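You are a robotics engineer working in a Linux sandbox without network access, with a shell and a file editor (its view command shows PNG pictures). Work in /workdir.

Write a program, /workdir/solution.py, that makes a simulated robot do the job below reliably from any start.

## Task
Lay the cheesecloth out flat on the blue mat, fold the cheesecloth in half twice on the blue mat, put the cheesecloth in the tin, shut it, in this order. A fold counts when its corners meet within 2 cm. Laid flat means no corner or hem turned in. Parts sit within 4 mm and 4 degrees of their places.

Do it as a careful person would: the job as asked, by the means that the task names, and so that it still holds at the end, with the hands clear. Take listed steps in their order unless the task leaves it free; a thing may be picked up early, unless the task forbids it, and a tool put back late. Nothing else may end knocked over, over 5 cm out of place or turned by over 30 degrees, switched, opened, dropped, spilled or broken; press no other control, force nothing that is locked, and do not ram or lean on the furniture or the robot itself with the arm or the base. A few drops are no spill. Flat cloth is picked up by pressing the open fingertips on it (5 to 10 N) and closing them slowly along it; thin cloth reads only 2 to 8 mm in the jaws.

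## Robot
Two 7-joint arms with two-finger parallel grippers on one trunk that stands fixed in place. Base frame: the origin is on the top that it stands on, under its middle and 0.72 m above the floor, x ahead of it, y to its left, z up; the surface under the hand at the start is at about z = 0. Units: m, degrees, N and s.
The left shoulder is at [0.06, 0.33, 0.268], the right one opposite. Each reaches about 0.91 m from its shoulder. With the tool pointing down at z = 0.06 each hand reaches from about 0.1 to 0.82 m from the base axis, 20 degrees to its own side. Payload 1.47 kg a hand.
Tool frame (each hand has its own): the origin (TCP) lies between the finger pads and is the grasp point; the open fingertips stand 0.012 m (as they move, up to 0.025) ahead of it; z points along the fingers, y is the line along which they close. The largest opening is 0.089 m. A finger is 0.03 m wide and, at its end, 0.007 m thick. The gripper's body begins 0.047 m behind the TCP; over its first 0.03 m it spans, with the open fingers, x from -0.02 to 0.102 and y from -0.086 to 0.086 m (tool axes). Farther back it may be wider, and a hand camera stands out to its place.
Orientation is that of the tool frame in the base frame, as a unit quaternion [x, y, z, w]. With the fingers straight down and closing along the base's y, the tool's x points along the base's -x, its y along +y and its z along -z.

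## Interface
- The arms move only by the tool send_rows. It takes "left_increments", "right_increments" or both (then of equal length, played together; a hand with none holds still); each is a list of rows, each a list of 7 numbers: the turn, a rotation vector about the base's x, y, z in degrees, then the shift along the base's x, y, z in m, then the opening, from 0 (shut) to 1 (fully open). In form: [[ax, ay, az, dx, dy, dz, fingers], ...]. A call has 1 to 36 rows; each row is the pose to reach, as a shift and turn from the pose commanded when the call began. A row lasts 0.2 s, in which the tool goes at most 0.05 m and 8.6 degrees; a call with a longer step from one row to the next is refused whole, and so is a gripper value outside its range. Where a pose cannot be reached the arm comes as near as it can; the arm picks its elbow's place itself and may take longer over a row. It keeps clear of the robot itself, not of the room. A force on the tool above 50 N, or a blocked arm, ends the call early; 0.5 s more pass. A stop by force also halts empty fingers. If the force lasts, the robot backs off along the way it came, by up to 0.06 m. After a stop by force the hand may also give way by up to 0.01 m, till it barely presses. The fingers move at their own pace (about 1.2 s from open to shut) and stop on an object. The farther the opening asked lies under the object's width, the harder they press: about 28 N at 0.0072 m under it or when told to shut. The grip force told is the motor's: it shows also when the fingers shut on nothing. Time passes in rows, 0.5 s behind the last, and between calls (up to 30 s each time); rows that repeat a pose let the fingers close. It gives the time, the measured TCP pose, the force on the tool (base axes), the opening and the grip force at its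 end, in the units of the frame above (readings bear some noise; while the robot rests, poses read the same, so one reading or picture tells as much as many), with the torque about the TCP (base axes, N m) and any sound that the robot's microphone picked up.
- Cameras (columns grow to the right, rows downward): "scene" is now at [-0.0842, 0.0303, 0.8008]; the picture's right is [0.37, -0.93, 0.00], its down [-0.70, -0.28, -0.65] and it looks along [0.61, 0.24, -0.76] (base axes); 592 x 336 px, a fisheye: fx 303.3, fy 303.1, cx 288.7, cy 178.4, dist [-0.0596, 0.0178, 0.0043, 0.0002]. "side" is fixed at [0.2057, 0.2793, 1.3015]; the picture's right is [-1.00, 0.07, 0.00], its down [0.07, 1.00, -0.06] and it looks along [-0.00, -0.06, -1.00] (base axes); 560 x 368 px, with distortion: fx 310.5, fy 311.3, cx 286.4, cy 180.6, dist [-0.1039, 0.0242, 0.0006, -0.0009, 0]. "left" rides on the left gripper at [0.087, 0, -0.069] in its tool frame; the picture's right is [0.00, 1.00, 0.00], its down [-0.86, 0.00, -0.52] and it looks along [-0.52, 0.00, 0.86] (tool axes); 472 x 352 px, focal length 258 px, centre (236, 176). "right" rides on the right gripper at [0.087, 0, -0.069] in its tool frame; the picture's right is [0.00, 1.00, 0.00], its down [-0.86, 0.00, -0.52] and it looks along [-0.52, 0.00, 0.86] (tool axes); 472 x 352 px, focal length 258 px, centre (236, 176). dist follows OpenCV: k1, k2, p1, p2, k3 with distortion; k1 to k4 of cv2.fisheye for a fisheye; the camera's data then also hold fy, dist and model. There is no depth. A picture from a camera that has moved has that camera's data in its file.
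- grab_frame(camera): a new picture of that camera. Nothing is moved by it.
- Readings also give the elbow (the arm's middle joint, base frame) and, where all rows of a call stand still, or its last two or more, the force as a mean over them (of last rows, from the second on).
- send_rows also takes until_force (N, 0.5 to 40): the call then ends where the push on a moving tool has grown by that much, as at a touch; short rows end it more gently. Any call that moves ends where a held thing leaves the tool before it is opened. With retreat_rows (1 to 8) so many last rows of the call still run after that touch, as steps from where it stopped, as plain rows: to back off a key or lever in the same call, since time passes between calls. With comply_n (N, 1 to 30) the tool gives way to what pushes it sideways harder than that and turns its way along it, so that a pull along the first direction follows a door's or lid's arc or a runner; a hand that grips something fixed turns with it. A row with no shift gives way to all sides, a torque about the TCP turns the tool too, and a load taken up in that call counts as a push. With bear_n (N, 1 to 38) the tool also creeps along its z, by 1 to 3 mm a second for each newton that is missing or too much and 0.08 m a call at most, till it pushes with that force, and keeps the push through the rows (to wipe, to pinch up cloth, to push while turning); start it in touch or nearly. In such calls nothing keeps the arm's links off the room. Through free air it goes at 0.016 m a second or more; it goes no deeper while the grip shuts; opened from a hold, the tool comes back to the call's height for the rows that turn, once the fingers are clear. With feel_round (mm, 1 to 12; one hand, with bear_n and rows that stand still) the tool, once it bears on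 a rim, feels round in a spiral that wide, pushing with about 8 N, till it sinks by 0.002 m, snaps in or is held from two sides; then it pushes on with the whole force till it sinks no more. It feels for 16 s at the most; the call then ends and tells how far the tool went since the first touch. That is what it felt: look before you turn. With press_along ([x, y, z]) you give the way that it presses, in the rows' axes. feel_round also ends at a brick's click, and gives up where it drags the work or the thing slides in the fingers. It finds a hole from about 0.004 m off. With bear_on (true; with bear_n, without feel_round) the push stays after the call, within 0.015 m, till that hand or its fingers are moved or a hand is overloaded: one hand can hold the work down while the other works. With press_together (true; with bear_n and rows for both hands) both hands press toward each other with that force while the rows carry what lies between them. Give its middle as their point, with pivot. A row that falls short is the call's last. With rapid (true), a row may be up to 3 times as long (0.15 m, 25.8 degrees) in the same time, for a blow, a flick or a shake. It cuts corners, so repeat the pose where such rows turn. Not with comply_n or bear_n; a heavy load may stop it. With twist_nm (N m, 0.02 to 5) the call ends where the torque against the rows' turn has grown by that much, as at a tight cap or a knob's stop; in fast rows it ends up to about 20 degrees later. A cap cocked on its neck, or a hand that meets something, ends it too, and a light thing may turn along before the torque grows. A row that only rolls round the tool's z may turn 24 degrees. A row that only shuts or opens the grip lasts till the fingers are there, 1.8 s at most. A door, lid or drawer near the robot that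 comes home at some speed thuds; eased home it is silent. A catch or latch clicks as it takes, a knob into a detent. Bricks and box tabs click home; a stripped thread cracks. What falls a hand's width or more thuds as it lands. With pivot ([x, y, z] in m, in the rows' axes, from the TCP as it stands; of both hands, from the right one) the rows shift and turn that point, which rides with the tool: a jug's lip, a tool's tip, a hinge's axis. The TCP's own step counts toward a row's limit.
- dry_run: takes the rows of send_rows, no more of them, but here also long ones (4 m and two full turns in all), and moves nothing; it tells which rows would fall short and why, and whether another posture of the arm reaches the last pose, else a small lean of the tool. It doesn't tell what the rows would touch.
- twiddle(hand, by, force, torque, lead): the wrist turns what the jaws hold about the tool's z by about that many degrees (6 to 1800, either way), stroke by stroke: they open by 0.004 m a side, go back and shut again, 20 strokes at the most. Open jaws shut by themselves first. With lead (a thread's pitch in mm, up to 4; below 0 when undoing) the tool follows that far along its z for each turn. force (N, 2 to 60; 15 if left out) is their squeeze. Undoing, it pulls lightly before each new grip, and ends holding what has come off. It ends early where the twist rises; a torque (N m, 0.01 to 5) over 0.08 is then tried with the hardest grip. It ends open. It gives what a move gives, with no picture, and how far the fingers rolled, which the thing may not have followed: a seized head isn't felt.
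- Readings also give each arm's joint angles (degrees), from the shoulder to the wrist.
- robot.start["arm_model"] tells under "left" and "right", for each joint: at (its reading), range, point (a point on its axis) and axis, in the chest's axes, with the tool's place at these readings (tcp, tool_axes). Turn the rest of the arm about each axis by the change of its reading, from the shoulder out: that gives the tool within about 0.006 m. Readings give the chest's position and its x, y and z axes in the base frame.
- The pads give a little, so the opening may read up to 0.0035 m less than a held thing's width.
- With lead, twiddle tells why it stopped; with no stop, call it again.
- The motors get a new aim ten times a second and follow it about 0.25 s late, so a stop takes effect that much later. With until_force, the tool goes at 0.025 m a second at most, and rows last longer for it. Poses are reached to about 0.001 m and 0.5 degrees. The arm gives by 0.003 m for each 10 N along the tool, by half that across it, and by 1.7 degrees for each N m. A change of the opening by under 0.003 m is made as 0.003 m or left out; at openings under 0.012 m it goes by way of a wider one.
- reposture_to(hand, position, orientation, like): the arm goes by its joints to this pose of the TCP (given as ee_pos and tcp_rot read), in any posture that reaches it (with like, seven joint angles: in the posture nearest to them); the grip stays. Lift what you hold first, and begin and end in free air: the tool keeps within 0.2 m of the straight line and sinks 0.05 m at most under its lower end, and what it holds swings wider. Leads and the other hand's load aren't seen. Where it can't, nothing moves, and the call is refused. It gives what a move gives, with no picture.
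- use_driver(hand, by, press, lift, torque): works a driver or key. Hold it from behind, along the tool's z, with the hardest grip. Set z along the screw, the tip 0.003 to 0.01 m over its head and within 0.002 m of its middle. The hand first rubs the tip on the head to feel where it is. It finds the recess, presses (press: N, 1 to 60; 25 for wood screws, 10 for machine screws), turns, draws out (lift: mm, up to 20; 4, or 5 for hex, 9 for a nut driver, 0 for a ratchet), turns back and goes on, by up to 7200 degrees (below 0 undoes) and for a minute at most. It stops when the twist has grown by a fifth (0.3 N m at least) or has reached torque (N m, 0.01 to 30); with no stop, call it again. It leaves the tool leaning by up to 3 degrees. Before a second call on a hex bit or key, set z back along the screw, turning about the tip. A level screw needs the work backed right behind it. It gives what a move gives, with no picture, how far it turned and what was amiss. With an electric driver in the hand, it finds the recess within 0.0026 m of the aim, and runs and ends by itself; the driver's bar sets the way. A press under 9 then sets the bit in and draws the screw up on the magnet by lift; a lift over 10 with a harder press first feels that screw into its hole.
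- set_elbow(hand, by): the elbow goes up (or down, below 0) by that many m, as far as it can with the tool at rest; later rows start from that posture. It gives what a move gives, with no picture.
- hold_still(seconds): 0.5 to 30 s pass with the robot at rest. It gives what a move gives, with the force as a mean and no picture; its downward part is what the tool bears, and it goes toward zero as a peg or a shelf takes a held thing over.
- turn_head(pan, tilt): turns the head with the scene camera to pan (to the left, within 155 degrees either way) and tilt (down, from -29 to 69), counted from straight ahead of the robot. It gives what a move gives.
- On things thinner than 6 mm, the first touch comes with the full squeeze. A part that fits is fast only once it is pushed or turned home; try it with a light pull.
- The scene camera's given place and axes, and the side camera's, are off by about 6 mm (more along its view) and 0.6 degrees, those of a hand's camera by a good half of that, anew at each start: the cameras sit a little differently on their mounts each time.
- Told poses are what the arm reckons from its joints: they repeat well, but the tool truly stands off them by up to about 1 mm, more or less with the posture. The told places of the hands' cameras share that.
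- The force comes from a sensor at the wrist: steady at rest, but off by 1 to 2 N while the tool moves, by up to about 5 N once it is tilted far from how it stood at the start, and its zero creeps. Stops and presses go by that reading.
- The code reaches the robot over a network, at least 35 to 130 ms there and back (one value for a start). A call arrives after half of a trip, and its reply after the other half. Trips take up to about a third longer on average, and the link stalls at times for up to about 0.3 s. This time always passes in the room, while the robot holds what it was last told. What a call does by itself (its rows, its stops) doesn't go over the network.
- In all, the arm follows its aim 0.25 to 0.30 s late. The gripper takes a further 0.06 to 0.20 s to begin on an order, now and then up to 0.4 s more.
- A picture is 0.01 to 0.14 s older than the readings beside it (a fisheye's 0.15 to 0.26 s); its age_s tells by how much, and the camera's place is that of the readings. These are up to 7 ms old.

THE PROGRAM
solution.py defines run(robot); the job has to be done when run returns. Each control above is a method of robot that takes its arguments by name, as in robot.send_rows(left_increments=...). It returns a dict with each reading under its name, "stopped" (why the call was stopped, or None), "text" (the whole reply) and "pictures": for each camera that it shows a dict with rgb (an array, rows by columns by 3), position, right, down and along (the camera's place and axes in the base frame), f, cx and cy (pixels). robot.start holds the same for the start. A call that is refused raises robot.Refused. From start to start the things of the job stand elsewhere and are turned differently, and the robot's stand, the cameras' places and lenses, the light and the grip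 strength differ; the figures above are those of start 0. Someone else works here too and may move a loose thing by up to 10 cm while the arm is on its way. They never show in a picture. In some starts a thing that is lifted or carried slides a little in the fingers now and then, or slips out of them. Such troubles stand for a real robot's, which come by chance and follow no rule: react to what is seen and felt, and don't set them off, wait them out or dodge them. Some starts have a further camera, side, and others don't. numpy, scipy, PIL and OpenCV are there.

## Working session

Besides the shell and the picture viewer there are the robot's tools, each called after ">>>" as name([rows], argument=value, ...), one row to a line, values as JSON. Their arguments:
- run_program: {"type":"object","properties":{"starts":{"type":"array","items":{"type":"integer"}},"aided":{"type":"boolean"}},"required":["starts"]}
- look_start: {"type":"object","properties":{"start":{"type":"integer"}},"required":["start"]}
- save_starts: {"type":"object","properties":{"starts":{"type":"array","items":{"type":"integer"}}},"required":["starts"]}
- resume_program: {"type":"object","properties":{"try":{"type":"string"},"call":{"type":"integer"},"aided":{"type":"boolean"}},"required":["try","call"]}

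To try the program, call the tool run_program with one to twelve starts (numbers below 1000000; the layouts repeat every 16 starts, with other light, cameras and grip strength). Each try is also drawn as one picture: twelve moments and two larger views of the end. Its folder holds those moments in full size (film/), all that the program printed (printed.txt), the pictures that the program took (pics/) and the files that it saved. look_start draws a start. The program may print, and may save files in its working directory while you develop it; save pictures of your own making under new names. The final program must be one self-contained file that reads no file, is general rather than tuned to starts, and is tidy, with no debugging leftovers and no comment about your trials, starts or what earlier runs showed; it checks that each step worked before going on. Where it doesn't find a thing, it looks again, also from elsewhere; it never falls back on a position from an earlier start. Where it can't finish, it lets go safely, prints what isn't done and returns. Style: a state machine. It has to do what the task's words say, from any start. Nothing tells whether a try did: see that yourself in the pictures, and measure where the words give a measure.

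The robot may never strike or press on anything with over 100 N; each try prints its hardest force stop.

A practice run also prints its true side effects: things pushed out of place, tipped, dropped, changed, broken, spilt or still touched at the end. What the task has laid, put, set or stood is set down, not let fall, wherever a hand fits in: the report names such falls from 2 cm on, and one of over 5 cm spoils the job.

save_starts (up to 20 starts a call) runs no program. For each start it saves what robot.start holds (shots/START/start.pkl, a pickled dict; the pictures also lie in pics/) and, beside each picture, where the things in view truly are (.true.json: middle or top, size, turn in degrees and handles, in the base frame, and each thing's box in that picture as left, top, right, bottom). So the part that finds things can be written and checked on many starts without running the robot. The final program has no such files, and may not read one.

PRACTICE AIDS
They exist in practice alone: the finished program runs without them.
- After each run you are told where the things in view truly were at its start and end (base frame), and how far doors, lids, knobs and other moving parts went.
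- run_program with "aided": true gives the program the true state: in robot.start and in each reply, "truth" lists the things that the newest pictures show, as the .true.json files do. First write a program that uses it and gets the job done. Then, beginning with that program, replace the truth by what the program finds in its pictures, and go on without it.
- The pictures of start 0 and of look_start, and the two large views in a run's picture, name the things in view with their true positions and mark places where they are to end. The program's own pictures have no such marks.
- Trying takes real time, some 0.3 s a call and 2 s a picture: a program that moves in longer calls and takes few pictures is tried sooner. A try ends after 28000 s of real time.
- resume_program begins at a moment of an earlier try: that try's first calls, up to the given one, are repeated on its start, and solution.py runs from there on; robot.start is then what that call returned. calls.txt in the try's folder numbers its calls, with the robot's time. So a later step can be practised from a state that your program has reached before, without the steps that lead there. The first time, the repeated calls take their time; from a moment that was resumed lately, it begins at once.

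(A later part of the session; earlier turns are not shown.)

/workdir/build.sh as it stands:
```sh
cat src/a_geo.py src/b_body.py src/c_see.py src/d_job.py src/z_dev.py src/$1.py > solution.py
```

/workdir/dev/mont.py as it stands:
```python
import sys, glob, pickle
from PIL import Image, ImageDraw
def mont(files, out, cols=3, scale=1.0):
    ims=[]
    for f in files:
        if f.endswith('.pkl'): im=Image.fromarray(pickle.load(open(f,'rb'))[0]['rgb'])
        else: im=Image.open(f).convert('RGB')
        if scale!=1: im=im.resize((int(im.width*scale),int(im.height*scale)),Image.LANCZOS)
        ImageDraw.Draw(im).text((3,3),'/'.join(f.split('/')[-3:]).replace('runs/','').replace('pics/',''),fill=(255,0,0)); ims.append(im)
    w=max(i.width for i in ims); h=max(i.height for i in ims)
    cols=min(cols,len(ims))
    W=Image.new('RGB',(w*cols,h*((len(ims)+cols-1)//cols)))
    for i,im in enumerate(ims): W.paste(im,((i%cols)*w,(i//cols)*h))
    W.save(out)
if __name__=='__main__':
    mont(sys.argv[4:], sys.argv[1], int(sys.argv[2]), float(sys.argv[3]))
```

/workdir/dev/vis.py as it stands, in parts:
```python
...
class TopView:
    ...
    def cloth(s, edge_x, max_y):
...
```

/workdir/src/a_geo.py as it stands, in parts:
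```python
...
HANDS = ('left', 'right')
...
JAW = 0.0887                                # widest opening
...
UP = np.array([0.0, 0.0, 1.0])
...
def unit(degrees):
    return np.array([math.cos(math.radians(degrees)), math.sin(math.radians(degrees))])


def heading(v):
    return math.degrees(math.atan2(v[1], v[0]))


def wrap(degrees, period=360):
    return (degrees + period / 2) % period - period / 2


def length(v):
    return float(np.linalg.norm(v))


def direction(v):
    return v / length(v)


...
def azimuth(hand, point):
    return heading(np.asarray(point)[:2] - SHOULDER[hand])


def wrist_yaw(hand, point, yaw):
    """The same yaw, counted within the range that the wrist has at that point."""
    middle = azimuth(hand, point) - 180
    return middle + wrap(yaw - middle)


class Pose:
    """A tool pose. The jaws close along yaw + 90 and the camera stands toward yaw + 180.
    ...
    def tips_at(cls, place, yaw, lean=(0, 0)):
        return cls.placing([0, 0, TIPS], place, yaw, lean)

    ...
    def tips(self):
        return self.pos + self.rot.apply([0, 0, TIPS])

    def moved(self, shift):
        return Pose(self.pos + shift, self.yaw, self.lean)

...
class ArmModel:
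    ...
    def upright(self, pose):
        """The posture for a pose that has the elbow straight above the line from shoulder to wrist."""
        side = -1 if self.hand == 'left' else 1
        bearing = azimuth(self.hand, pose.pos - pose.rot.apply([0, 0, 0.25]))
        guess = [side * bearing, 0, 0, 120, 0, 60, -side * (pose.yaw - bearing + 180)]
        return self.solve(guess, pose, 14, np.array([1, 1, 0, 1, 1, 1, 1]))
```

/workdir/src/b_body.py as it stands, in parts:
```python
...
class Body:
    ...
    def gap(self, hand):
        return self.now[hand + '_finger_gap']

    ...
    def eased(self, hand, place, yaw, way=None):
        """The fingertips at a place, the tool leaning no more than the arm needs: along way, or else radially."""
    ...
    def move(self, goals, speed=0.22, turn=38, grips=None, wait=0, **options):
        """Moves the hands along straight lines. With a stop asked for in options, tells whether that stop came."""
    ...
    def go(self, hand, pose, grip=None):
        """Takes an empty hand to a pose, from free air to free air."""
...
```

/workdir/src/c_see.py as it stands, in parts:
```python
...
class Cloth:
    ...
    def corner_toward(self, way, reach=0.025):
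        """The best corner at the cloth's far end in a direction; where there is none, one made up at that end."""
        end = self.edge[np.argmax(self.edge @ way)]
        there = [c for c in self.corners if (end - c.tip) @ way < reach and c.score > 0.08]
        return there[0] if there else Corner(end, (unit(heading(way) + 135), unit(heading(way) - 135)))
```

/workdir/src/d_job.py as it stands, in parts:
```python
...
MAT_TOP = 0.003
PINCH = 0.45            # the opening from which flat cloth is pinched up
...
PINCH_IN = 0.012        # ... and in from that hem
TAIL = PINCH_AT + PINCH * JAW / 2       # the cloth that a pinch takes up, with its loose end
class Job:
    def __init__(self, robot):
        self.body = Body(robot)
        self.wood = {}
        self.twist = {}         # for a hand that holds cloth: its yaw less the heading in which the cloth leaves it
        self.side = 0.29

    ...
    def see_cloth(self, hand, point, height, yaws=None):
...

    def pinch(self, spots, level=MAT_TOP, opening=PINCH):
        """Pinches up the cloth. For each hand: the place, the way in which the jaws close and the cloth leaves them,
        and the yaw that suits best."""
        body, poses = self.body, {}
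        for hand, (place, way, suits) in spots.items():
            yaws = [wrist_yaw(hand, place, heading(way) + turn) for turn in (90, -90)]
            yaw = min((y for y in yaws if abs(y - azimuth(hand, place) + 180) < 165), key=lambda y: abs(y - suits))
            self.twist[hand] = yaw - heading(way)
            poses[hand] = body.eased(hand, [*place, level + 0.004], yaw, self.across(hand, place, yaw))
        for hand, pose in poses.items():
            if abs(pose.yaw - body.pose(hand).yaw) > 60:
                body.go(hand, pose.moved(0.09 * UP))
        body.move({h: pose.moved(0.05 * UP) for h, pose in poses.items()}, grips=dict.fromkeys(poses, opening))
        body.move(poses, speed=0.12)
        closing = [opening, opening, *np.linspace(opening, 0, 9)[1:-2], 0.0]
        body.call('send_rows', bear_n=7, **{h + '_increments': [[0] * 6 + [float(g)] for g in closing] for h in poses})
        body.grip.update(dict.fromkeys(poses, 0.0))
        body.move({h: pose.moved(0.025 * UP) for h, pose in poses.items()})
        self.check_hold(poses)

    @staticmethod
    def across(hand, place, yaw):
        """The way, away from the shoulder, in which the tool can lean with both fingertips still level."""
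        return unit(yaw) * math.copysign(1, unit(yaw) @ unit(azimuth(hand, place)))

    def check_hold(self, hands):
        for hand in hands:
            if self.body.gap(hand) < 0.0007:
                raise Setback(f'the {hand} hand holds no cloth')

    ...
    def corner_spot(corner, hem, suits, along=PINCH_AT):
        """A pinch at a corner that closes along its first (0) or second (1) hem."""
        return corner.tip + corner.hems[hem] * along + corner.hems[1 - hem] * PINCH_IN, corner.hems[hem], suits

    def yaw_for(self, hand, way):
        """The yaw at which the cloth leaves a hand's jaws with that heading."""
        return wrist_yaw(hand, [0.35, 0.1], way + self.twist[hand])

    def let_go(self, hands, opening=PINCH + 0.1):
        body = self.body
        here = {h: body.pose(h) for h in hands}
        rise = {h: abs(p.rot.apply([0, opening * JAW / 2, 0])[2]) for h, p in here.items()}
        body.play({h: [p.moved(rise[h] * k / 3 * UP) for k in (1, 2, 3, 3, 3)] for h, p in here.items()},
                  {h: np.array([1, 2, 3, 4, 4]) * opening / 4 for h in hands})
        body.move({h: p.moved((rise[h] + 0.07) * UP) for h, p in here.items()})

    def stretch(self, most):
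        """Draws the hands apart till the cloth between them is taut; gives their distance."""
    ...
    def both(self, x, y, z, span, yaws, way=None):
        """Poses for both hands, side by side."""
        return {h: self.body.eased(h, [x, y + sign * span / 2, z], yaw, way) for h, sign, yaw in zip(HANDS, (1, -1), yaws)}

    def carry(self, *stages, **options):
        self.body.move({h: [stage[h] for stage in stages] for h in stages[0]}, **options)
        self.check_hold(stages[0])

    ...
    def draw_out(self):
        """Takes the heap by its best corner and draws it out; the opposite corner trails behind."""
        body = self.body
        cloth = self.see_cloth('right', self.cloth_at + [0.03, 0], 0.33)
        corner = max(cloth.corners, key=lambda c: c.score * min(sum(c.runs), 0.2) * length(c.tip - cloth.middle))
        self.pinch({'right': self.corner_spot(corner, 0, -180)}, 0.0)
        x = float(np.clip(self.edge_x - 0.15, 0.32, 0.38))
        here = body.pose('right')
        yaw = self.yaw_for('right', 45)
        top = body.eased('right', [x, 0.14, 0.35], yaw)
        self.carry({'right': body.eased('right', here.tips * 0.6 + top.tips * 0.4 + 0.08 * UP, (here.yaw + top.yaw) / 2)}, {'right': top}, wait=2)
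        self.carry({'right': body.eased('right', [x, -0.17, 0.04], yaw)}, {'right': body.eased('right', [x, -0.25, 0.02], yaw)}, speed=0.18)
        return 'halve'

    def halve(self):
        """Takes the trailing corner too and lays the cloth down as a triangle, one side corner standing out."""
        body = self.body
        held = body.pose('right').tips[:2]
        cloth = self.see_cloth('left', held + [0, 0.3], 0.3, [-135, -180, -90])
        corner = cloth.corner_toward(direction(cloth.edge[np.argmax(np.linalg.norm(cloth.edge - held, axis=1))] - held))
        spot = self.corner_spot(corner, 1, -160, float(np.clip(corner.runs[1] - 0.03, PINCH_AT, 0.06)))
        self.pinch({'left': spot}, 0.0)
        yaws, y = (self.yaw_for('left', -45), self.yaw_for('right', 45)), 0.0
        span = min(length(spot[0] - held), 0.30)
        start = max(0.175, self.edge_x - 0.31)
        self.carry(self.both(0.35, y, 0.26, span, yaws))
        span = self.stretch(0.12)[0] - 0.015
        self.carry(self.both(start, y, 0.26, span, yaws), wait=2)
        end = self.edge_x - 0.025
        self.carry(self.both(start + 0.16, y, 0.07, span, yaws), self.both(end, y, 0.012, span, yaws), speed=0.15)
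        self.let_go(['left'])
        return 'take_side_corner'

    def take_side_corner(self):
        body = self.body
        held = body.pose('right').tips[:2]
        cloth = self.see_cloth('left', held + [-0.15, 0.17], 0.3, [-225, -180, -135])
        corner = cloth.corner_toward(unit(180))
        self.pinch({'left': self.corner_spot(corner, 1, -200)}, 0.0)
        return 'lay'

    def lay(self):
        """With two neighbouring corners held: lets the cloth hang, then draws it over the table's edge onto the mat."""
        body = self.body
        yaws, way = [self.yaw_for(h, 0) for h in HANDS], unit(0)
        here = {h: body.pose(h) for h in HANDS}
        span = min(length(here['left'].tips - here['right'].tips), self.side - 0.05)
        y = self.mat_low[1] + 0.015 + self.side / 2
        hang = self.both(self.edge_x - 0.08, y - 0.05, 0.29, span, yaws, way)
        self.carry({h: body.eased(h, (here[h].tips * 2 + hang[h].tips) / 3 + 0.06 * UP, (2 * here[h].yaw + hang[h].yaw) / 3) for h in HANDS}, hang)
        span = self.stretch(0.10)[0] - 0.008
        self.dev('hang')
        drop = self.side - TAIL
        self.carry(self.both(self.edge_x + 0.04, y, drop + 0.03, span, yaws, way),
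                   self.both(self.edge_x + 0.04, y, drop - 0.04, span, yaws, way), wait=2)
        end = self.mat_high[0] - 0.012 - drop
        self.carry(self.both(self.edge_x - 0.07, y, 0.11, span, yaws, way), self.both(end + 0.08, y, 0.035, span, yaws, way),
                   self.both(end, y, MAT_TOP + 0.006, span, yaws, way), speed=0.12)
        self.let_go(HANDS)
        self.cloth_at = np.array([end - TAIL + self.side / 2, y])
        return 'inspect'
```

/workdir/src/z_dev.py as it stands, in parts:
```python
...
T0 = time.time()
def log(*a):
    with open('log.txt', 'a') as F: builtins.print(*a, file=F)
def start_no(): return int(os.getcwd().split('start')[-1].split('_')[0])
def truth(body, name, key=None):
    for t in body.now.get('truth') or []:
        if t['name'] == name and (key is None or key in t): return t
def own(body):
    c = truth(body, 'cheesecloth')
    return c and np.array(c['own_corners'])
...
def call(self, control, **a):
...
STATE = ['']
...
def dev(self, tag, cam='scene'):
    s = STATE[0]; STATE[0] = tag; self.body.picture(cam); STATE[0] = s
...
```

View /tmp/m.png

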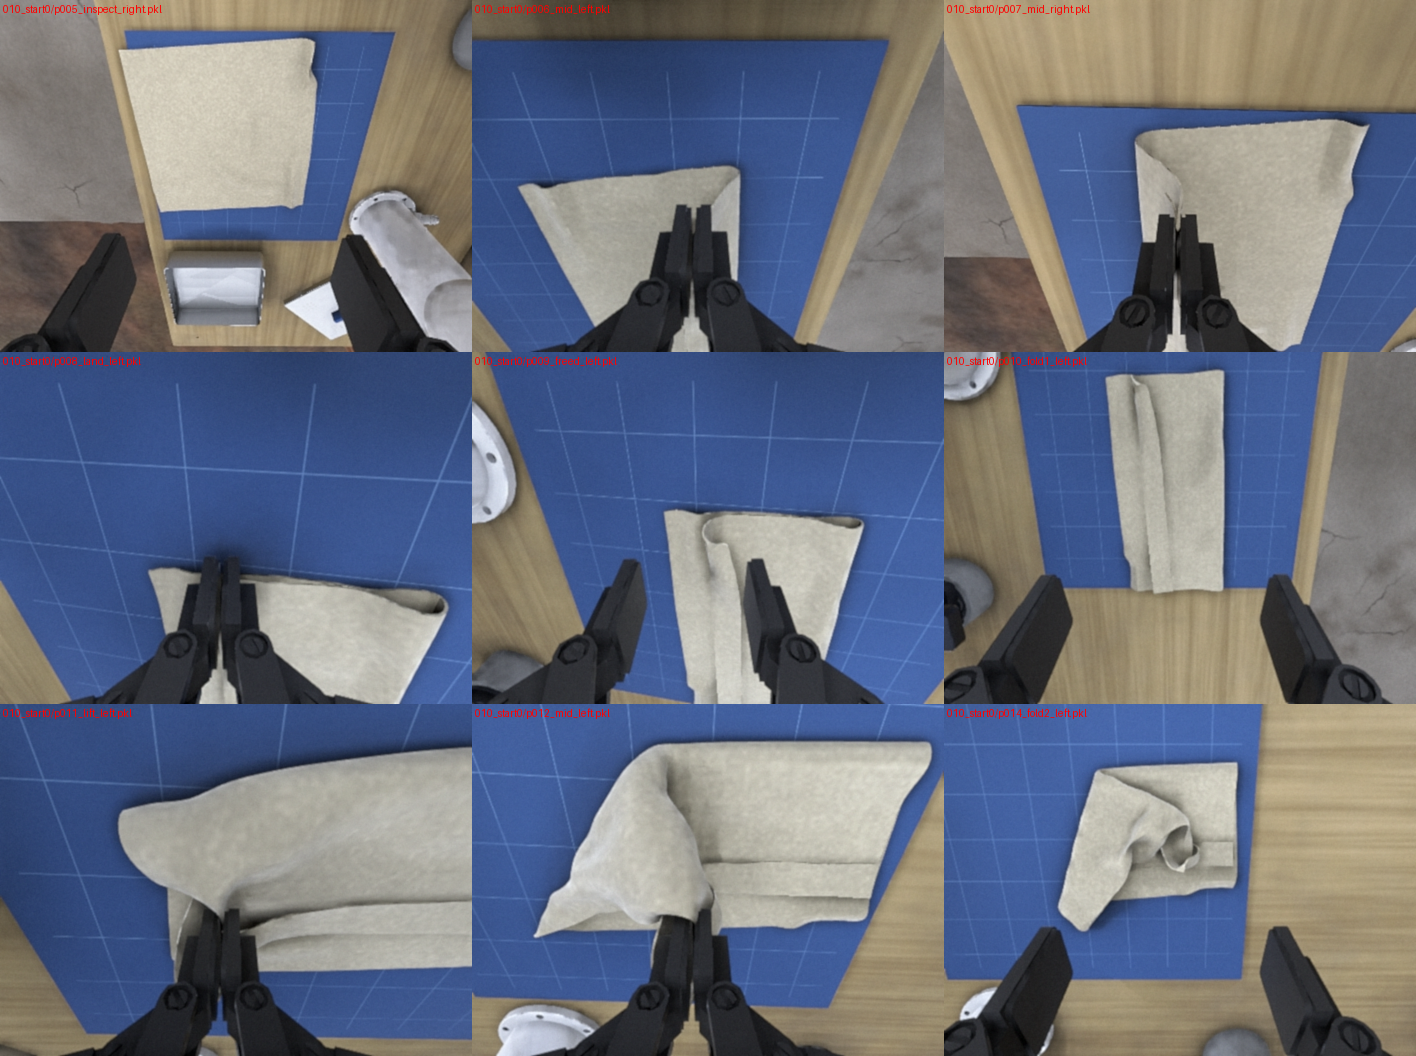

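```bash
cd /workdir; python3 - <<'E'
import re
s=open('src/d_job.py').read()
s=s.replace("self.side = 0.29","self.side = 0.30")
a=s.index("    def pinch(self"); b=s.index("    @staticmethod\n    def across")
s=s[:a]+'''    def pinch(self, spots, level=MAT_TOP, opening=PINCH):
        """Pinches up the cloth. For each hand: the place, the way in which the jaws close, the yaw that suits best,
        and the heading in which the cloth leaves the hand."""
        body, poses = self.body, {}
        for hand, (place, way, suits, leaves) in spots.items():
            yaws = [wrist_yaw(hand, place, heading(way) + turn) for turn in (90, -90)]
            yaw = min((y for y in yaws if abs(y - azimuth(hand, place) + 180) < 165), key=lambda y: abs(wrap(y - suits)))
            self.twist[hand] = yaw - leaves
            poses[hand] = body.eased(hand, [*place, level + 0.004], yaw, self.across(hand, place, yaw))
        for hand, pose in poses.items():
            if abs(pose.yaw - body.pose(hand).yaw) > 60 or length(pose.pos - body.pose(hand).pos) > 0.35:
                body.go(hand, pose.moved(0.09 * UP))
        body.move({h: pose.moved(0.05 * UP) for h, pose in poses.items()}, grips=dict.fromkeys(poses, opening))
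        body.move(poses, speed=0.12)
        self.rub(poses, opening, 0.0, 7)
        body.move({h: pose.moved(0.025 * UP) for h, pose in poses.items()})
        self.check_hold(poses)

    def rub(self, hands, start, end, force, shifts=None):
        """Bears on the cloth with the fingertips and changes their opening slowly, while each hand shifts as given."""
        shares = [0, 0, *np.linspace(0, 1, max(3, round(abs(end - start) * 18)) + 1)[1:]]
        shares = [s for s in shares if not 0 < start + (end - start) * s < 0.14]
        self.body.call('send_rows', bear_n=force, **{
            h + '_increments': [[0, 0, 0, *((shifts or {}).get(h, np.zeros(2)) * s).tolist(), 0, float(start + (end - start) * s)]
                                for s in shares] for h in hands})
        self.body.grip.update(dict.fromkeys(hands, end))

'''+s[b:]
s=s.replace('''        return corner.tip + corner.hems[hem] * along + corner.hems[1 - hem] * PINCH_IN, corner.hems[hem], suits''','''        place = corner.tip + corner.hems[hem] * along + corner.hems[1 - hem] * PINCH_IN
        return place, corner.hems[hem], suits, heading(-corner.out)''')
s=s.replace('''        return wrist_yaw(hand, [0.35, 0.1], way + self.twist[hand])''','''        middle = azimuth(hand, [0.36, 0.05]) - 180
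        return middle + float(np.clip(wrap(way + self.twist[hand] - middle), -135, 135))''')
s=s.replace("self.corner_spot(corner, 0, -180)}, 0.0)","self.corner_spot(corner, self.hem, heading(corner.hems[self.hem]) + (90 if self.hem else -90))}, 0.0)")
s=s.replace("yaw = self.yaw_for('right', 45)\n","yaw = self.yaw_for('right', 90)\n")
s=s.replace("(self.yaw_for('left', -45), self.yaw_for('right', 45))","(self.yaw_for('left', -90), self.yaw_for('right', 90))")
s=s.replace("self.corner_spot(corner, 1, -200)","self.corner_spot(corner, 1 - self.hem, -160 if self.hem else -200)")
s=s.replace("yaws, way = [self.yaw_for(h, 0) for h in HANDS], unit(0)","yaws, way = [self.yaw_for('left', -45), self.yaw_for('right', 45)], unit(0)")
a=s.index("        span = min(length(here['left'].tips - here['right'].tips), self.side - 0.05)")
s=s[:a]+'''        span = min(length(here['left'].tips - here['right'].tips), self.side - (0.11 if self.hem else 0.05))
        y = (self.mat_low[1] + self.mat_high[1]) / 2 - 0.025
        hang = self.both(self.edge_x - 0.08, y - 0.05, 0.29, span, yaws, way)
        self.carry({h: body.eased(h, (here[h].tips * 2 + hang[h].tips) / 3 + 0.06 * UP, (2 * here[h].yaw + hang[h].yaw) / 3) for h in HANDS}, hang)
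        span = self.stretch(0.10)[0] - 0.008
        self.dev('hang')
        tail = 0.015 if self.hem else TAIL
        drop = self.side - tail
        self.carry(self.both(self.edge_x + 0.04, y, drop + 0.03, span, yaws, way),
                   self.both(self.edge_x + 0.04, y, drop - 0.04, span, yaws, way), wait=2)
        end = self.mat_high[0] - 0.025 - drop
        self.carry(self.both(self.edge_x - 0.07, y, 0.11, span, yaws, way), self.both(end + 0.08, y, 0.045, span, yaws, way),
                   self.both(end, y, 0.03, span, yaws, way), speed=0.12)
        self.cloth_at = np.array([end - tail + self.side / 2, y])
        self.finish(end, y, span, yaws, way)
        return 'inspect'

'''
open('src/d_job.py','w').write(s)
E
cat > src/x2.py <<'E'

def park(job, hand):
    b = job.body
    b.go(hand, Pose.tips_at([0.38, 0.55, 0.2], -150) if hand == 'left' else Pose.tips_at([0.40, -0.22, 0.2], -200))

def finish(job, end, y, span, yaws, way):
    b = job.body; r = job.release
    job.dev('held', 'left'); job.dev('held', 'right')
    if r == 'air':
        job.let_go(HANDS, 0.7)
    else:
        dx, dy = (0.0, 0.0) if r == 'iron' else ((0.0, 0.015) if job.hem else (0.015, 0.0))
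        job.carry(job.both(end + dx, y, MAT_TOP + (0.004 if r == 'iron' else 0.012), span - dy, yaws, way), speed=0.05)
        if r == 'iron':
            s = PINCH * JAW / 2
            job.rub(HANDS, 0.0, PINCH, 3, {'left': np.array([0, s]), 'right': np.array([0, -s])} if job.hem else dict.fromkeys(HANDS, np.array([-s, 0])))
            b.move({h: b.pose(h).moved(0.07 * UP) for h in HANDS})
        else:
            job.let_go(HANDS, 0.7)
    job.dev('freed', 'left'); job.dev('freed', 'right')
Job.finish = finish

def inspect(job):
    park(job, 'left')
    c = job.cloth = job.see_cloth('right', job.cloth_at, 0.42, [-225, -180, -135])
    return 'fold1' if truth(job.body, 'cheesecloth')['lies_open'] > 0.8 else None

def square(job):
    o = own(job.body)[:, :2]; o = o[np.argsort(-o[:, 0])[:2]]; FL, FR = o[np.argsort(-o[:, 1])]
    w = direction(FL - FR); u = np.array([w[1], -w[0]])
    return (FL + FR) / 2 - u * 0.15, u, w

def fold1(job):
    b = job.body
    c, u, w = square(job)
    job.pinch({h: (c + s * w * (0.15 - PINCH_IN), u, -90, 0) for h, s in zip(HANDS, (1, -1))})
    yaws = [job.yaw_for(h, heading(u) * 0 + 0) - heading(u) for h in HANDS]; way = unit(0)
    y = (job.mat_low[1] + job.mat_high[1]) / 2 - 0.025
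    span = 0.27
    job.carry(job.both(c[0], y, 0.16, span, yaws, way), speed=0.12)
    span = job.stretch(0.05)[0] - 0.008
    job.dev('hang1', 'left'); job.dev('hang1', 'scene')
    x = job.mat_high[0] - 0.03
    job.carry(job.both(x, y, 0.15, span, yaws, way), wait=2)
    job.carry(job.both(x - 0.05, y, 0.10, span, yaws, way), job.both(x - 0.15, y, 0.035, span, yaws, way), job.both(x - 0.18, y, 0.015, span, yaws, way), speed=0.1)
    job.dev('land1', 'left')
    job.let_go(HANDS)
    park(job, 'right')
    job.cloth_at = np.array([x - 0.125, y])
    job.cloth = job.see_cloth('left', job.cloth_at, 0.36, [-180, -135, -90])
    return 'tests'

def tests(job):
    b = job.body; c = job.cloth
    NL, FL, NR, FR = (c.corner_toward(unit(a)).tip for a in (135, 45, -135, -45))
    w = direction(NL + FL - NR - FR); u = np.array([w[1], -w[0]]); mid = (NL + FL + NR + FR) / 4
    for dx, dy, force, opening, lean, tilt, anchor in job.tests:
        p = mid + u * dx + w * dy
        pose = Pose.tips_at([*p, MAT_TOP + 0.006 + 0.015 * math.sin(math.radians(abs(lean)))], heading(u) - 180, u * lean - w * tilt)
        b.go('left', pose.moved(0.05 * UP), opening); b.move({'left': pose}, speed=0.12)
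        shift = -w * anchor * opening * JAW / 2
        job.rub(['left'], opening, 0.0, force, {'left': shift})
        down = b.pose('left')
        b.move({'left': down.moved(0.05 * UP)})
        log('TEST', dx, dy, force, opening, lean, tilt, anchor, 'gap', b.gap('left'), 'z', down.tips[2])
        print(dx, dy, force, opening, lean, tilt, anchor, 'gap', b.gap('left'))
        job.dev('test', 'left')
        b.move({'left': down.moved(0.003 * UP)}, speed=0.1)
        job.rub(['left'], 0.0, opening, force, {'left': -shift})
        b.move({'left': b.pose('left').moved(0.06 * UP)})
        job.dev('undone', 'left')
    return None

def run(robot):
    job = Job(robot); b = job.body
    job.hem, job.release, job.tests = {
        0: (1, 'iron', [(0, 0.15 - 0.015, 7, 0.45, 0, 4, 1), (0, -0.08, 10, 0.45, 0, 0, 0), (0, 0, 20, 0.45, 0, 0, 0)]),
        2: (1, 'back', [(0, 0.15 - 0.015, 7, 0.45, 0, 8, 1), (0, -0.08, 10, 0.45, 20, 0, 0), (0, 0, 30, 0.45, 0, 0, 0)]),
        3: (1, 'air', [(0, 0.15 - 0.008, 7, 0.3, 0, 6, 1), (0, -0.08, 3, 0.45, 0, 0, 0), (-0.06, 0, 7, 0.45, 0, 0, 0)]),
        4: (0, 'iron', [(0, 0.15 - 0.02, 7, 0.6, 0, 3, 1), (0, -0.08, 20, 0.45, 20, 0, 0), (0, 0, 7, 0.9, 0, 0, 0)]),
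        13: (0, 'back', [(0, 0.15 - 0.015, 15, 0.45, 0, 4, 1), (0.065, -0.08, 7, 0.45, -10, 0, 0), (0, 0, 10, 0.7, 0, 0, 0)]),
        1: (1, 'iron', [(0, 0.15 - 0.015, 7, 0.45, 0, 4, 0), (0, -0.08, 15, 0.45, 0, 0, 0), (0, 0, 15, 0.7, 10, 0, 0)])}[start_no()]
    mat = np.array(truth(b, 'blue mat')['top'][:2])
    job.mat_low, job.mat_high = mat - [0.19, 0.2], mat + [0.19, 0.2]; job.edge_x = mat[0] + 0.22; b.elbow_limit = mat[0] - 0.39
    job.cloth_at = np.array(truth(b, 'cheesecloth')['centre'][:2])
    b.call('turn_head', pan=15, tilt=55)
    state = 'draw_out'
    try:
        while state:
            STATE[0] = state
            state = globals()[state](job) if state in globals() else getattr(job, state)()
    except Exception:
        log(traceback.format_exc()); print(traceback.format_exc()[-300:])
    print(STATE, round(time.time() - T0))
E
sh build.sh x2; for n in 0 2 3 4 13 1; do python3 dev/mock.py $n 2>&1 | tail -4; done
```

```text
0 0.135 7 0.45 0 4 1 gap 0.003
0 -0.08 10 0.45 0 0 0 gap 0.003
0 0 20 0.45 0 0 0 gap 0.003
['tests'] 1
  File "<string>", line 238, in move
sol.Setback: the left arm cannot go straight to [0.37 0.13 0.1 ]

['tests'] 1
0 0.142 7 0.3 0 6 1 gap 0.003
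0 -0.08 3 0.45 0 0 0 gap 0.003
-0.06 0 7 0.45 0 0 0 gap 0.003
['tests'] 1
  File "<string>", line 238, in move
sol.Setback: the left arm cannot go straight to [0.22 0.4  0.1 ]

['lay'] 1
0 0.135 15 0.45 0 4 1 gap 0.003
0.065 -0.08 7 0.45 -10 0 0 gap 0.003
0 0 10 0.7 0 0 0 gap 0.003
['tests'] 1
  File "<string>", line 188, in eased
sol.Setback: the left hand does not reach [0.11 0.37 0.03]

['lay'] 1
```

```bash
cd /workdir; ls shots/1/pics shots/12/pics runs/010_start1; python3 dev/mont.py /tmp/m.png 2 1.3 shots/1/pics/000_s*.png shots/12/pics/000_s*.png; cat runs/010_start1/log.txt | head -40; cat shots/1/pics/000_scene.true.json | head -c 1500
```

```text
runs/010_start1:
calls.txt
film
film.png
log.txt
moves.txt
p001_draw_out_right.pkl
p002_halve_left.pkl
p003_take_side_corner_left.pkl
p004_hang_scene.pkl
pics
printed.txt
solution.py

shots/1/pics:
000_left.json
000_left.png
000_left.true.json
000_right.json
000_right.png
000_right.true.json
000_scene.json
000_scene.png
000_scene.true.json
000_side.json
000_side.png
000_side.true.json

shots/12/pics:
000_left.json
000_left.png
000_left.true.json
000_right.json
000_right.png
000_right.true.json
000_scene.json
000_scene.png
000_scene.true.json
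000_side.json
000_side.png
000_side.true.json
3.5 pic 1 draw_out own [[0.127, -0.19, 0.001], [0.116, -0.099, 0.001], [0.158, -0.024, 0.002], [0.363, -0.167, 0.001]] open 0.37 top 0.059
     C([ 0.155 -0.023] ang 92 out 161 run 45,42 sc 0.98) = own 2 err [-3.  1.]
     C([ 0.363 -0.165] ang 89 out -18 run 85,97 sc 0.81) = own 3 err [-0.  2.]
     C([ 0.1   -0.088] ang 86 out 137 run 61,36 sc 0.41) None
     area 0.0325 wood -0.301
29.4 pic 2 halve own [[0.237, -0.016, 0.034], [0.42, 0.079, 0.003], [0.256, -0.098, 0.001], [0.325, -0.26, 0.006]] open 0.42 top 0.045
     C([0.417 0.081] ang 88 out 45 run 49,30 sc 0.69) = own 1 err [-3.  2.]
     C([ 0.226 -0.018] ang 79 out 156 run 24,39 sc 0.40) = own 0 err [-11.  -2.]
     area 0.0367 wood -0.245
55.5 pic 3 take_side_corner own [[0.21, 0.012, 0.004], [0.433, 0.193, 0.003], [0.281, -0.014, 0.001], [0.42, -0.184, 0.001]] open 0.58 top 0.026
     C([0.209 0.013] ang 89 out 177 run 230,174 sc 1.00) = own 0 err [-1.  1.]
     C([ 0.444 -0.177] ang 96 out -42 run 434,36 sc 0.88) None
     C([ 0.414 -0.18 ] ang 129 out -108 run 36,33 sc 0.01) = own 3 err [-6.  4.]
     area 0.0400 wood -0.241
75.1 pic 4 hang own [[0.359, 0.31, 0.279], [0.375, 0.304, 0.04], [0.371, 0.017, 0.04], [0.362, 0.014, 0.276]] open 0.07 top 0.305
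Traceback (most recent call last):
  File "solution.py", line 726, in run
    state = globals()[state](job) if state in globals() else getattr(job, state)()
                                                             ~~~~~~~~~~~~~~~~~~~^^
  File "solution.py", line 610, in lay
    self.carry(self.both(self.edge_x - 0.07, y, 0.11, span, yaws, way), self.both(end + 0.08, y, 0.035, span, yaws, way),
    ~~~~~~~~~~^^^^^^^^^^^^^^^^^^^^^^^^^^^^^^^^^^^^^^^^^^^^^^^^^^^^^^^^^^^^^^^^^^^^^^^^^^^^^^^^^^^^^^^^^^^^^^^^^^^^^^^^^^^
  File "solution.py", line 549, in carry
    self.body.move({h: [stage[h] for stage in stages] for h in stages[0]}, **options)
    ~~~~~~~~~~~~~~^^^^^^^^^^^^^^^^^^^^^^^^^^^^^^^^^^^^^^^^^^^^^^^^^^^^^^^^^^^^^^^^^^^
  File "solution.py", line 238, in move
    raise Setback(f'the {hand} arm cannot go straight to {poses[-1].pos.round(2)}')
<run_path>.Setback: the right arm cannot go straight to [0.16 0.08 0.03]

{"time_s": 0.0, "things": [{"name": "cheesecloth", "centre": [0.208, -0.137, 0.018], "corners": [[0.158, -0.024, 0.002], [0.142, -0.208, 0.012], [0.363, -0.167, 0.001], [0.297, -0.06, 0.005]], "top_z": 0.059, "own_corners": [[0.127, -0.19, 0.001], [0.116, -0.099, 0.001], [0.158, -0.024, 0.002], [0.363, -0.167, 0.001]], "lies_open": 0.37, "box": [368, 184, 441, 266]}, {"name": "blue mat", "top": [0.225, 0.25, 0.003], "size": [0.4, 0.38], "yaw": 90.0}, {"name": "tin", "top": [0.302, 0.59, 0.004], "size": [0.208, 0.208], "yaw": 90.0}, {"name": "tin lid", "centre": [0.007, 0.719, 0.02], "size": [0.224, 0.224, 0.04], "yaw": -37.0, "tilt": 0, "foot_top_z": [0.0, 0.04], "box": [115, 82, 184, 157]}, {"name": "tin", "centre": [0.302, 0.59, 0.025], "size": [0.214, 0.214, 0.05], "yaw": 90.0, "tilt": 0, "foot_top_z": [0.0, 0.05], "box": [234, 43, 276, 74]}]}
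```

View /tmp/m.png

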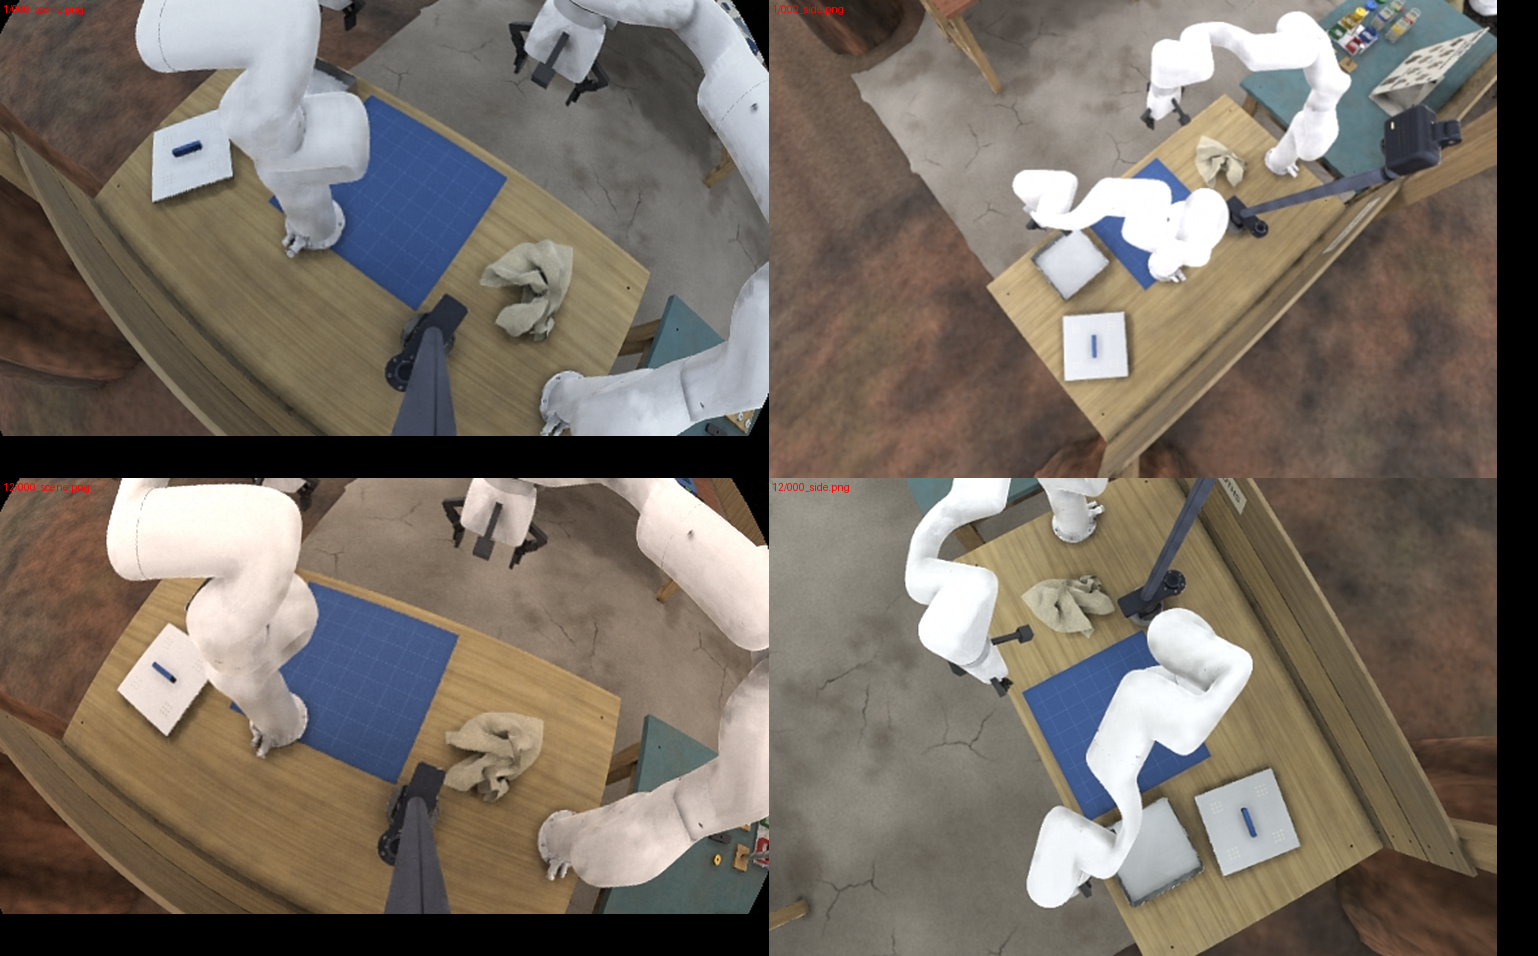

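```bash
cd /workdir; python3 - <<'E'
s=open('src/d_job.py').read()
s=s.replace("y = (self.mat_low[1] + self.mat_high[1]) / 2 - 0.025","y = self.mat_low[1] + 0.165")
s=s.replace("end = self.mat_high[0] - 0.025 - drop","end = max(self.mat_high[0] - 0.025 - drop, 0.18 if self.hem else 0.215)")
open('src/d_job.py','w').write(s)
s=open('src/x2.py').read()
s=s.replace("y = (job.mat_low[1] + job.mat_high[1]) / 2 - 0.025","y = job.mat_low[1] + 0.165")
s=s.replace("x = job.mat_high[0] - 0.03","x = max(job.mat_high[0] - 0.03, 0.42)")
a=s.index("    for dx, dy, force, opening"); b=s.index("def run(robot)")
s=s[:a]+'''    last = 'left'
    for dx, dy, force, opening, lean, tilt, anchor in job.tests:
      try:
        h = 'left' if dy > 0 else 'right'
        if h != last: park(job, last)
        last = h
        p = mid + u * dx + w * dy
        pose = Pose.tips_at([*p, MAT_TOP + 0.006 + 0.015 * math.sin(math.radians(abs(lean)))], heading(u) - 180, u * lean - w * tilt)
        b.go(h, pose.moved(0.05 * UP), opening); b.move({h: pose}, speed=0.12)
        shift = -w * anchor * opening * JAW / 2
        job.rub([h], opening, 0.0, force, {h: shift})
        down = b.pose(h)
        b.move({h: down.moved(0.05 * UP)})
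        log('TEST', dx, dy, force, opening, lean, tilt, anchor, 'gap', b.gap(h), 'z', down.tips[2])
        print(dx, dy, force, opening, lean, tilt, anchor, 'gap', b.gap(h))
        job.dev('test', h)
        b.move({h: down.moved(0.003 * UP)}, speed=0.1)
        job.rub([h], 0.0, opening, min(force, 7), {h: -shift})
        b.move({h: b.pose(h).moved(0.06 * UP)})
        job.dev('undone', h)
      except Setback as e: print(e)
    if start_no() == 1:
        park(job, 'right'); b.go('left', Pose.tips_at([0.33, 0.33, 0.12], -180))
        here = b.pose('left')
        for yaw in (-180, -90):
          for x in (0.18, 0.16, 0.14):
            for lean in (0, 15, 30, 45):
                p = Pose.tips_at([x, 0.32, 0.02], yaw, (-lean, 0))
                r = b.call('dry_run', left_increments=[[*(p.rot * here.rot.inv()).as_rotvec(degrees=True).tolist(), *(p.pos - here.pos).tolist(), 0.5]])
                post = b.model['left'].upright(p)
                log('DRY', yaw, x, lean, post[0].round(0), post[1], r['text'][:300].replace('\\n', ' '))
    return None

'''+s[b:]
s=s.replace("(0, -0.08, 10, 0.45, 20, 0, 0)","(0, -0.08, 10, 0.45, 15, 0, 0)")
open('src/x2.py','w').write(s)
E
sh build.sh x2; for n in 0 2 3 4 13 1; do python3 dev/mock.py $n 2>&1 | tail -4; done
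```

```text
0 0.135 7 0.45 0 4 1 gap 0.003
0 -0.08 10 0.45 0 0 0 gap 0.003
0 0 20 0.45 0 0 0 gap 0.003
['tests'] 1
0 0.135 7 0.45 0 8 1 gap 0.003
0 -0.08 10 0.45 15 0 0 gap 0.003
0 0 30 0.45 0 0 0 gap 0.003
['tests'] 1
0 0.142 7 0.3 0 6 1 gap 0.003
0 -0.08 3 0.45 0 0 0 gap 0.003
-0.06 0 7 0.45 0 0 0 gap 0.003
['tests'] 1
  File "<string>", line 238, in move
sol.Setback: the left arm cannot go straight to [0.22 0.39 0.1 ]

['lay'] 1
0 0.135 15 0.45 0 4 1 gap 0.003
0.065 -0.08 7 0.45 -10 0 0 gap 0.003
0 0 10 0.7 0 0 0 gap 0.003
['tests'] 1
0 0.135 7 0.45 0 4 0 gap 0.003
0 -0.08 15 0.45 0 0 0 gap 0.003
0 0 15 0.7 10 0 0 gap 0.003
['tests'] 1
```

```bash
cd /workdir; python3 - <<'E'
s=open('src/d_job.py').read()
s=s.replace("""        body.move({h: p.moved((rise[h] + 0.07) * UP) for h, p in here.items()})
""","""        self.withdraw(hands)

    def withdraw(self, hands):
        body = self.body
        here = {h: body.pose(h) for h in hands}
        body.move({h: [p.moved(0.03 * UP), body.eased(h, p.tips + 0.08 * UP, p.yaw)] for h, p in here.items()})
""")
open('src/d_job.py','w').write(s)
s=open('src/x2.py').read()
s=s.replace("b.move({h: b.pose(h).moved(0.07 * UP) for h in HANDS})","job.withdraw(HANDS)")
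open('src/x2.py','w').write(s)
E
sh build.sh x2; for n in 0 2 3 4 13 1; do python3 dev/mock.py $n 2>&1 | tail -1; done
```

```text
['tests'] 1
['tests'] 1
['tests'] 1
['tests'] 1
['tests'] 1
['tests'] 1
```

>>> run_program(starts=[0,2,3,4,13,1], aided=true)

```text
start 0: the program ran to its end; ended at 162 s after 84 calls; force stops 0; side effects: strain cloth is still touched; picture: runs/011_start0/film.png
truly, at the start (base frame, m): cheesecloth middle [0.357, -0.159, 0.017], its own corners [[0.275, -0.187, 0.003], [0.284, -0.099, 0.001], [0.316, -0.063, 0.001], [0.497, -0.163, 0.002]], 32% lying open; blue mat top [0.325, 0.2, 0.003], turned 90.0 degrees; tin top [0.402, 0.54, 0.004], turned 90.0 degrees; tin lid middle [0.073, 0.624, 0.02], turned 43.0 degrees
truly, at the end (base frame, m): cheesecloth middle [0.36, 0.181, 0.012], its own corners [[0.414, 0.323, 0.018], [0.425, 0.299, 0.008], [0.43, 0.057, 0.006], [0.433, 0.051, 0.004]], 43% lying open; blue mat top [0.325, 0.2, 0.003], turned 90.0 degrees; tin top [0.402, 0.54, 0.004], turned 90.0 degrees; tin lid middle [0.073, 0.624, 0.02], turned 43.0 degrees; tin middle [0.402, 0.54, 0.025], turned 90.0 degrees
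0 0.135 7 0.45 0 4 1 gap 0.0032
0 -0.08 10 0.45 0 0 0 gap 0.0029
the right hand fell short of [0.36 0.17 0.08]
['tests'] 585

start 2: the program ran to its end; ended at 112 s after 50 calls; force stops 0; side effects: strain cloth is still touched; picture: runs/011_start2/film.png
truly, at the start (base frame, m): cheesecloth middle [0.231, -0.187, 0.016], its own corners [[0.134, -0.193, 0.004], [0.153, -0.105, 0.001], [0.207, -0.071, 0.001], [0.358, -0.258, 0.002]], 36% lying open; blue mat top [0.275, 0.25, 0.003], turned 90.0 degrees; tin top [0.352, 0.59, 0.004], turned 90.0 degrees; tin lid middle [0.025, 0.634, 0.02], turned 78.0 degrees; tin middle [0.352, 0.59, 0.025], turned 90.0 degrees
truly, at the end (base frame, m): cheesecloth middle [0.304, 0.213, 0.007], its own corners [[0.157, 0.35, 0.004], [0.452, 0.355, 0.008], [0.429, 0.06, 0.004], [0.178, 0.062, 0.004]], 92% lying open; blue mat top [0.275, 0.25, 0.003], turned 90.0 degrees; tin top [0.352, 0.59, 0.004], turned 90.0 degrees; tin lid middle [0.025, 0.634, 0.02], turned 78.0 degrees; tin middle [0.352, 0.59, 0.025], turned 90.0 degrees
^^^^^^^^^^^^^^^^^^^^^^^^^^^^^^^^^^^^^^^^^^^^^^^^^^^^^^^^
  File "solution.py", line 503, in pinch
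    self.check_hold(poses)
    ~~~~~~~~~~~~~~~^^^^^^^
  File "solution.py", line 522, in check_hold
    raise Setback(f'the {hand} hand holds no cloth')
<run_path>.Setback: the left hand holds no cloth

['fold1'] 404

start 3: the program ran to its end; ended at 182 s after 90 calls; force stops 0; side effects: none; picture: runs/011_start3/film.png
truly, at the start (base frame, m): cheesecloth middle [0.307, -0.122, 0.019], its own corners [[0.234, -0.184, 0.001], [0.236, -0.085, 0.001], [0.239, -0.028, 0.008], [0.46, -0.141, 0.002]], 37% lying open; blue mat top [0.275, 0.25, 0.003], turned 90.0 degrees; tin top [0.352, 0.59, 0.004], turned 90.0 degrees; tin lid middle [0.002, 0.628, 0.02], turned 73.0 degrees; tin middle [0.352, 0.59, 0.025], turned 90.0 degrees
truly, at the end (base frame, m): cheesecloth middle [0.303, 0.199, 0.009], its own corners [[0.346, 0.346, 0.004], [0.355, 0.329, 0.005], [0.378, 0.116, 0.01], [0.375, 0.059, 0.004]], 46% lying open; blue mat top [0.275, 0.25, 0.003], turned 90.0 degrees; tin top [0.352, 0.59, 0.004], turned 90.0 degrees; tin lid middle [0.002, 0.628, 0.02], turned 73.0 degrees; tin middle [0.352, 0.59, 0.025], turned 90.0 degrees
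0 0.142 7 0.3 0 6 1 gap 0.002
0 -0.08 3 0.45 0 0 0 gap 0.0023
-0.06 0 7 0.45 0 0 0 gap 0.002
['tests'] 644

start 4: the program ran to its end; ended at 184 s after 88 calls; force stops 0; side effects: none; picture: runs/011_start4/film.png
truly, at the start (base frame, m): cheesecloth middle [0.307, -0.13, 0.018], its own corners [[0.217, -0.14, 0.001], [0.213, -0.053, 0.001], [0.297, -0.02, 0.001], [0.443, -0.204, 0.001]], 36% lying open; blue mat top [0.325, 0.25, 0.003], turned 90.0 degrees; tin top [0.402, 0.59, 0.004], turned 90.0 degrees; tin lid middle [-0.012, 0.582, 0.02], turned 94.0 degrees; tin middle [0.402, 0.59, 0.025], turned 90.0 degrees
truly, at the end (base frame, m): cheesecloth middle [0.369, 0.208, 0.009], its own corners [[0.431, 0.337, 0.004], [0.439, 0.331, 0.004], [0.44, 0.088, 0.005], [0.433, 0.093, 0.004]], 41% lying open; blue mat top [0.325, 0.25, 0.003], turned 90.0 degrees; tin top [0.402, 0.59, 0.004], turned 90.0 degrees; tin lid middle [-0.012, 0.582, 0.02], turned 94.0 degrees; tin middle [0.402, 0.59, 0.025], turned 90.0 degrees
0 0.13 7 0.6 0 3 1 gap 0.0051
the right hand fell short of [0.36 0.14 0.08]
0 0 7 0.9 0 0 0 gap 0.0031
['tests'] 640

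start 13: the program ran to its end; ended at 183 s after 93 calls; force stops 0; side effects: none; picture: runs/011_start13/film.png
truly, at the start (base frame, m): cheesecloth middle [0.237, -0.185, 0.018], its own corners [[0.155, -0.244, 0.003], [0.156, -0.139, 0.001], [0.166, -0.095, 0.001], [0.389, -0.193, 0.002]], 36% lying open; blue mat top [0.275, 0.15, 0.003], turned 90.0 degrees; tin top [0.352, 0.49, 0.004], turned 90.0 degrees; tin lid middle [0.044, 0.563, 0.02], turned 48.0 degrees
truly, at the end (base frame, m): cheesecloth middle [0.331, 0.115, 0.009], its own corners [[0.411, 0.21, 0.004], [0.419, 0.207, 0.005], [0.403, -0.003, 0.005], [0.38, 0.034, 0.004]], 43% lying open; blue mat top [0.275, 0.15, 0.003], turned 90.0 degrees; tin top [0.352, 0.49, 0.004], turned 90.0 degrees; tin lid middle [0.044, 0.563, 0.02], turned 48.0 degrees; tin middle [0.352, 0.49, 0.025], turned 90.0 degrees
0 0.135 15 0.45 0 4 1 gap 0.0046
0.065 -0.08 7 0.45 -10 0 0 gap 0.0038
0 0 10 0.7 0 0 0 gap 0.0038
['tests'] 659

start 1: the program ran to its end; ended at 179 s after 117 calls; force stops 0; side effects: none; picture: runs/011_start1/film.png
truly, at the start (base frame, m): cheesecloth middle [0.208, -0.137, 0.018], its own corners [[0.127, -0.19, 0.001], [0.116, -0.099, 0.001], [0.158, -0.024, 0.002], [0.363, -0.167, 0.001]], 37% lying open; blue mat top [0.225, 0.25, 0.003], turned 90.0 degrees; tin top [0.302, 0.59, 0.004], turned 90.0 degrees; tin lid middle [0.007, 0.719, 0.02], turned -37.0 degrees; tin middle [0.302, 0.59, 0.025], turned 90.0 degrees
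truly, at the end (base frame, m): cheesecloth middle [0.299, 0.223, 0.008], its own corners [[0.352, 0.364, 0.004], [0.358, 0.361, 0.01], [0.387, 0.102, 0.011], [0.378, 0.097, 0.004]], 46% lying open; blue mat top [0.225, 0.25, 0.003], turned 90.0 degrees; tin top [0.302, 0.59, 0.004], turned 90.0 degrees; tin lid middle [0.007, 0.719, 0.02], turned -37.0 degrees; tin middle [0.302, 0.59, 0.025], turned 90.0 degrees
0 0.135 7 0.45 0 4 0 gap 0.0067
0 -0.08 15 0.45 0 0 0 gap 0.0038
0 0 15 0.7 10 0 0 gap 0.0035
['tests'] 665
```

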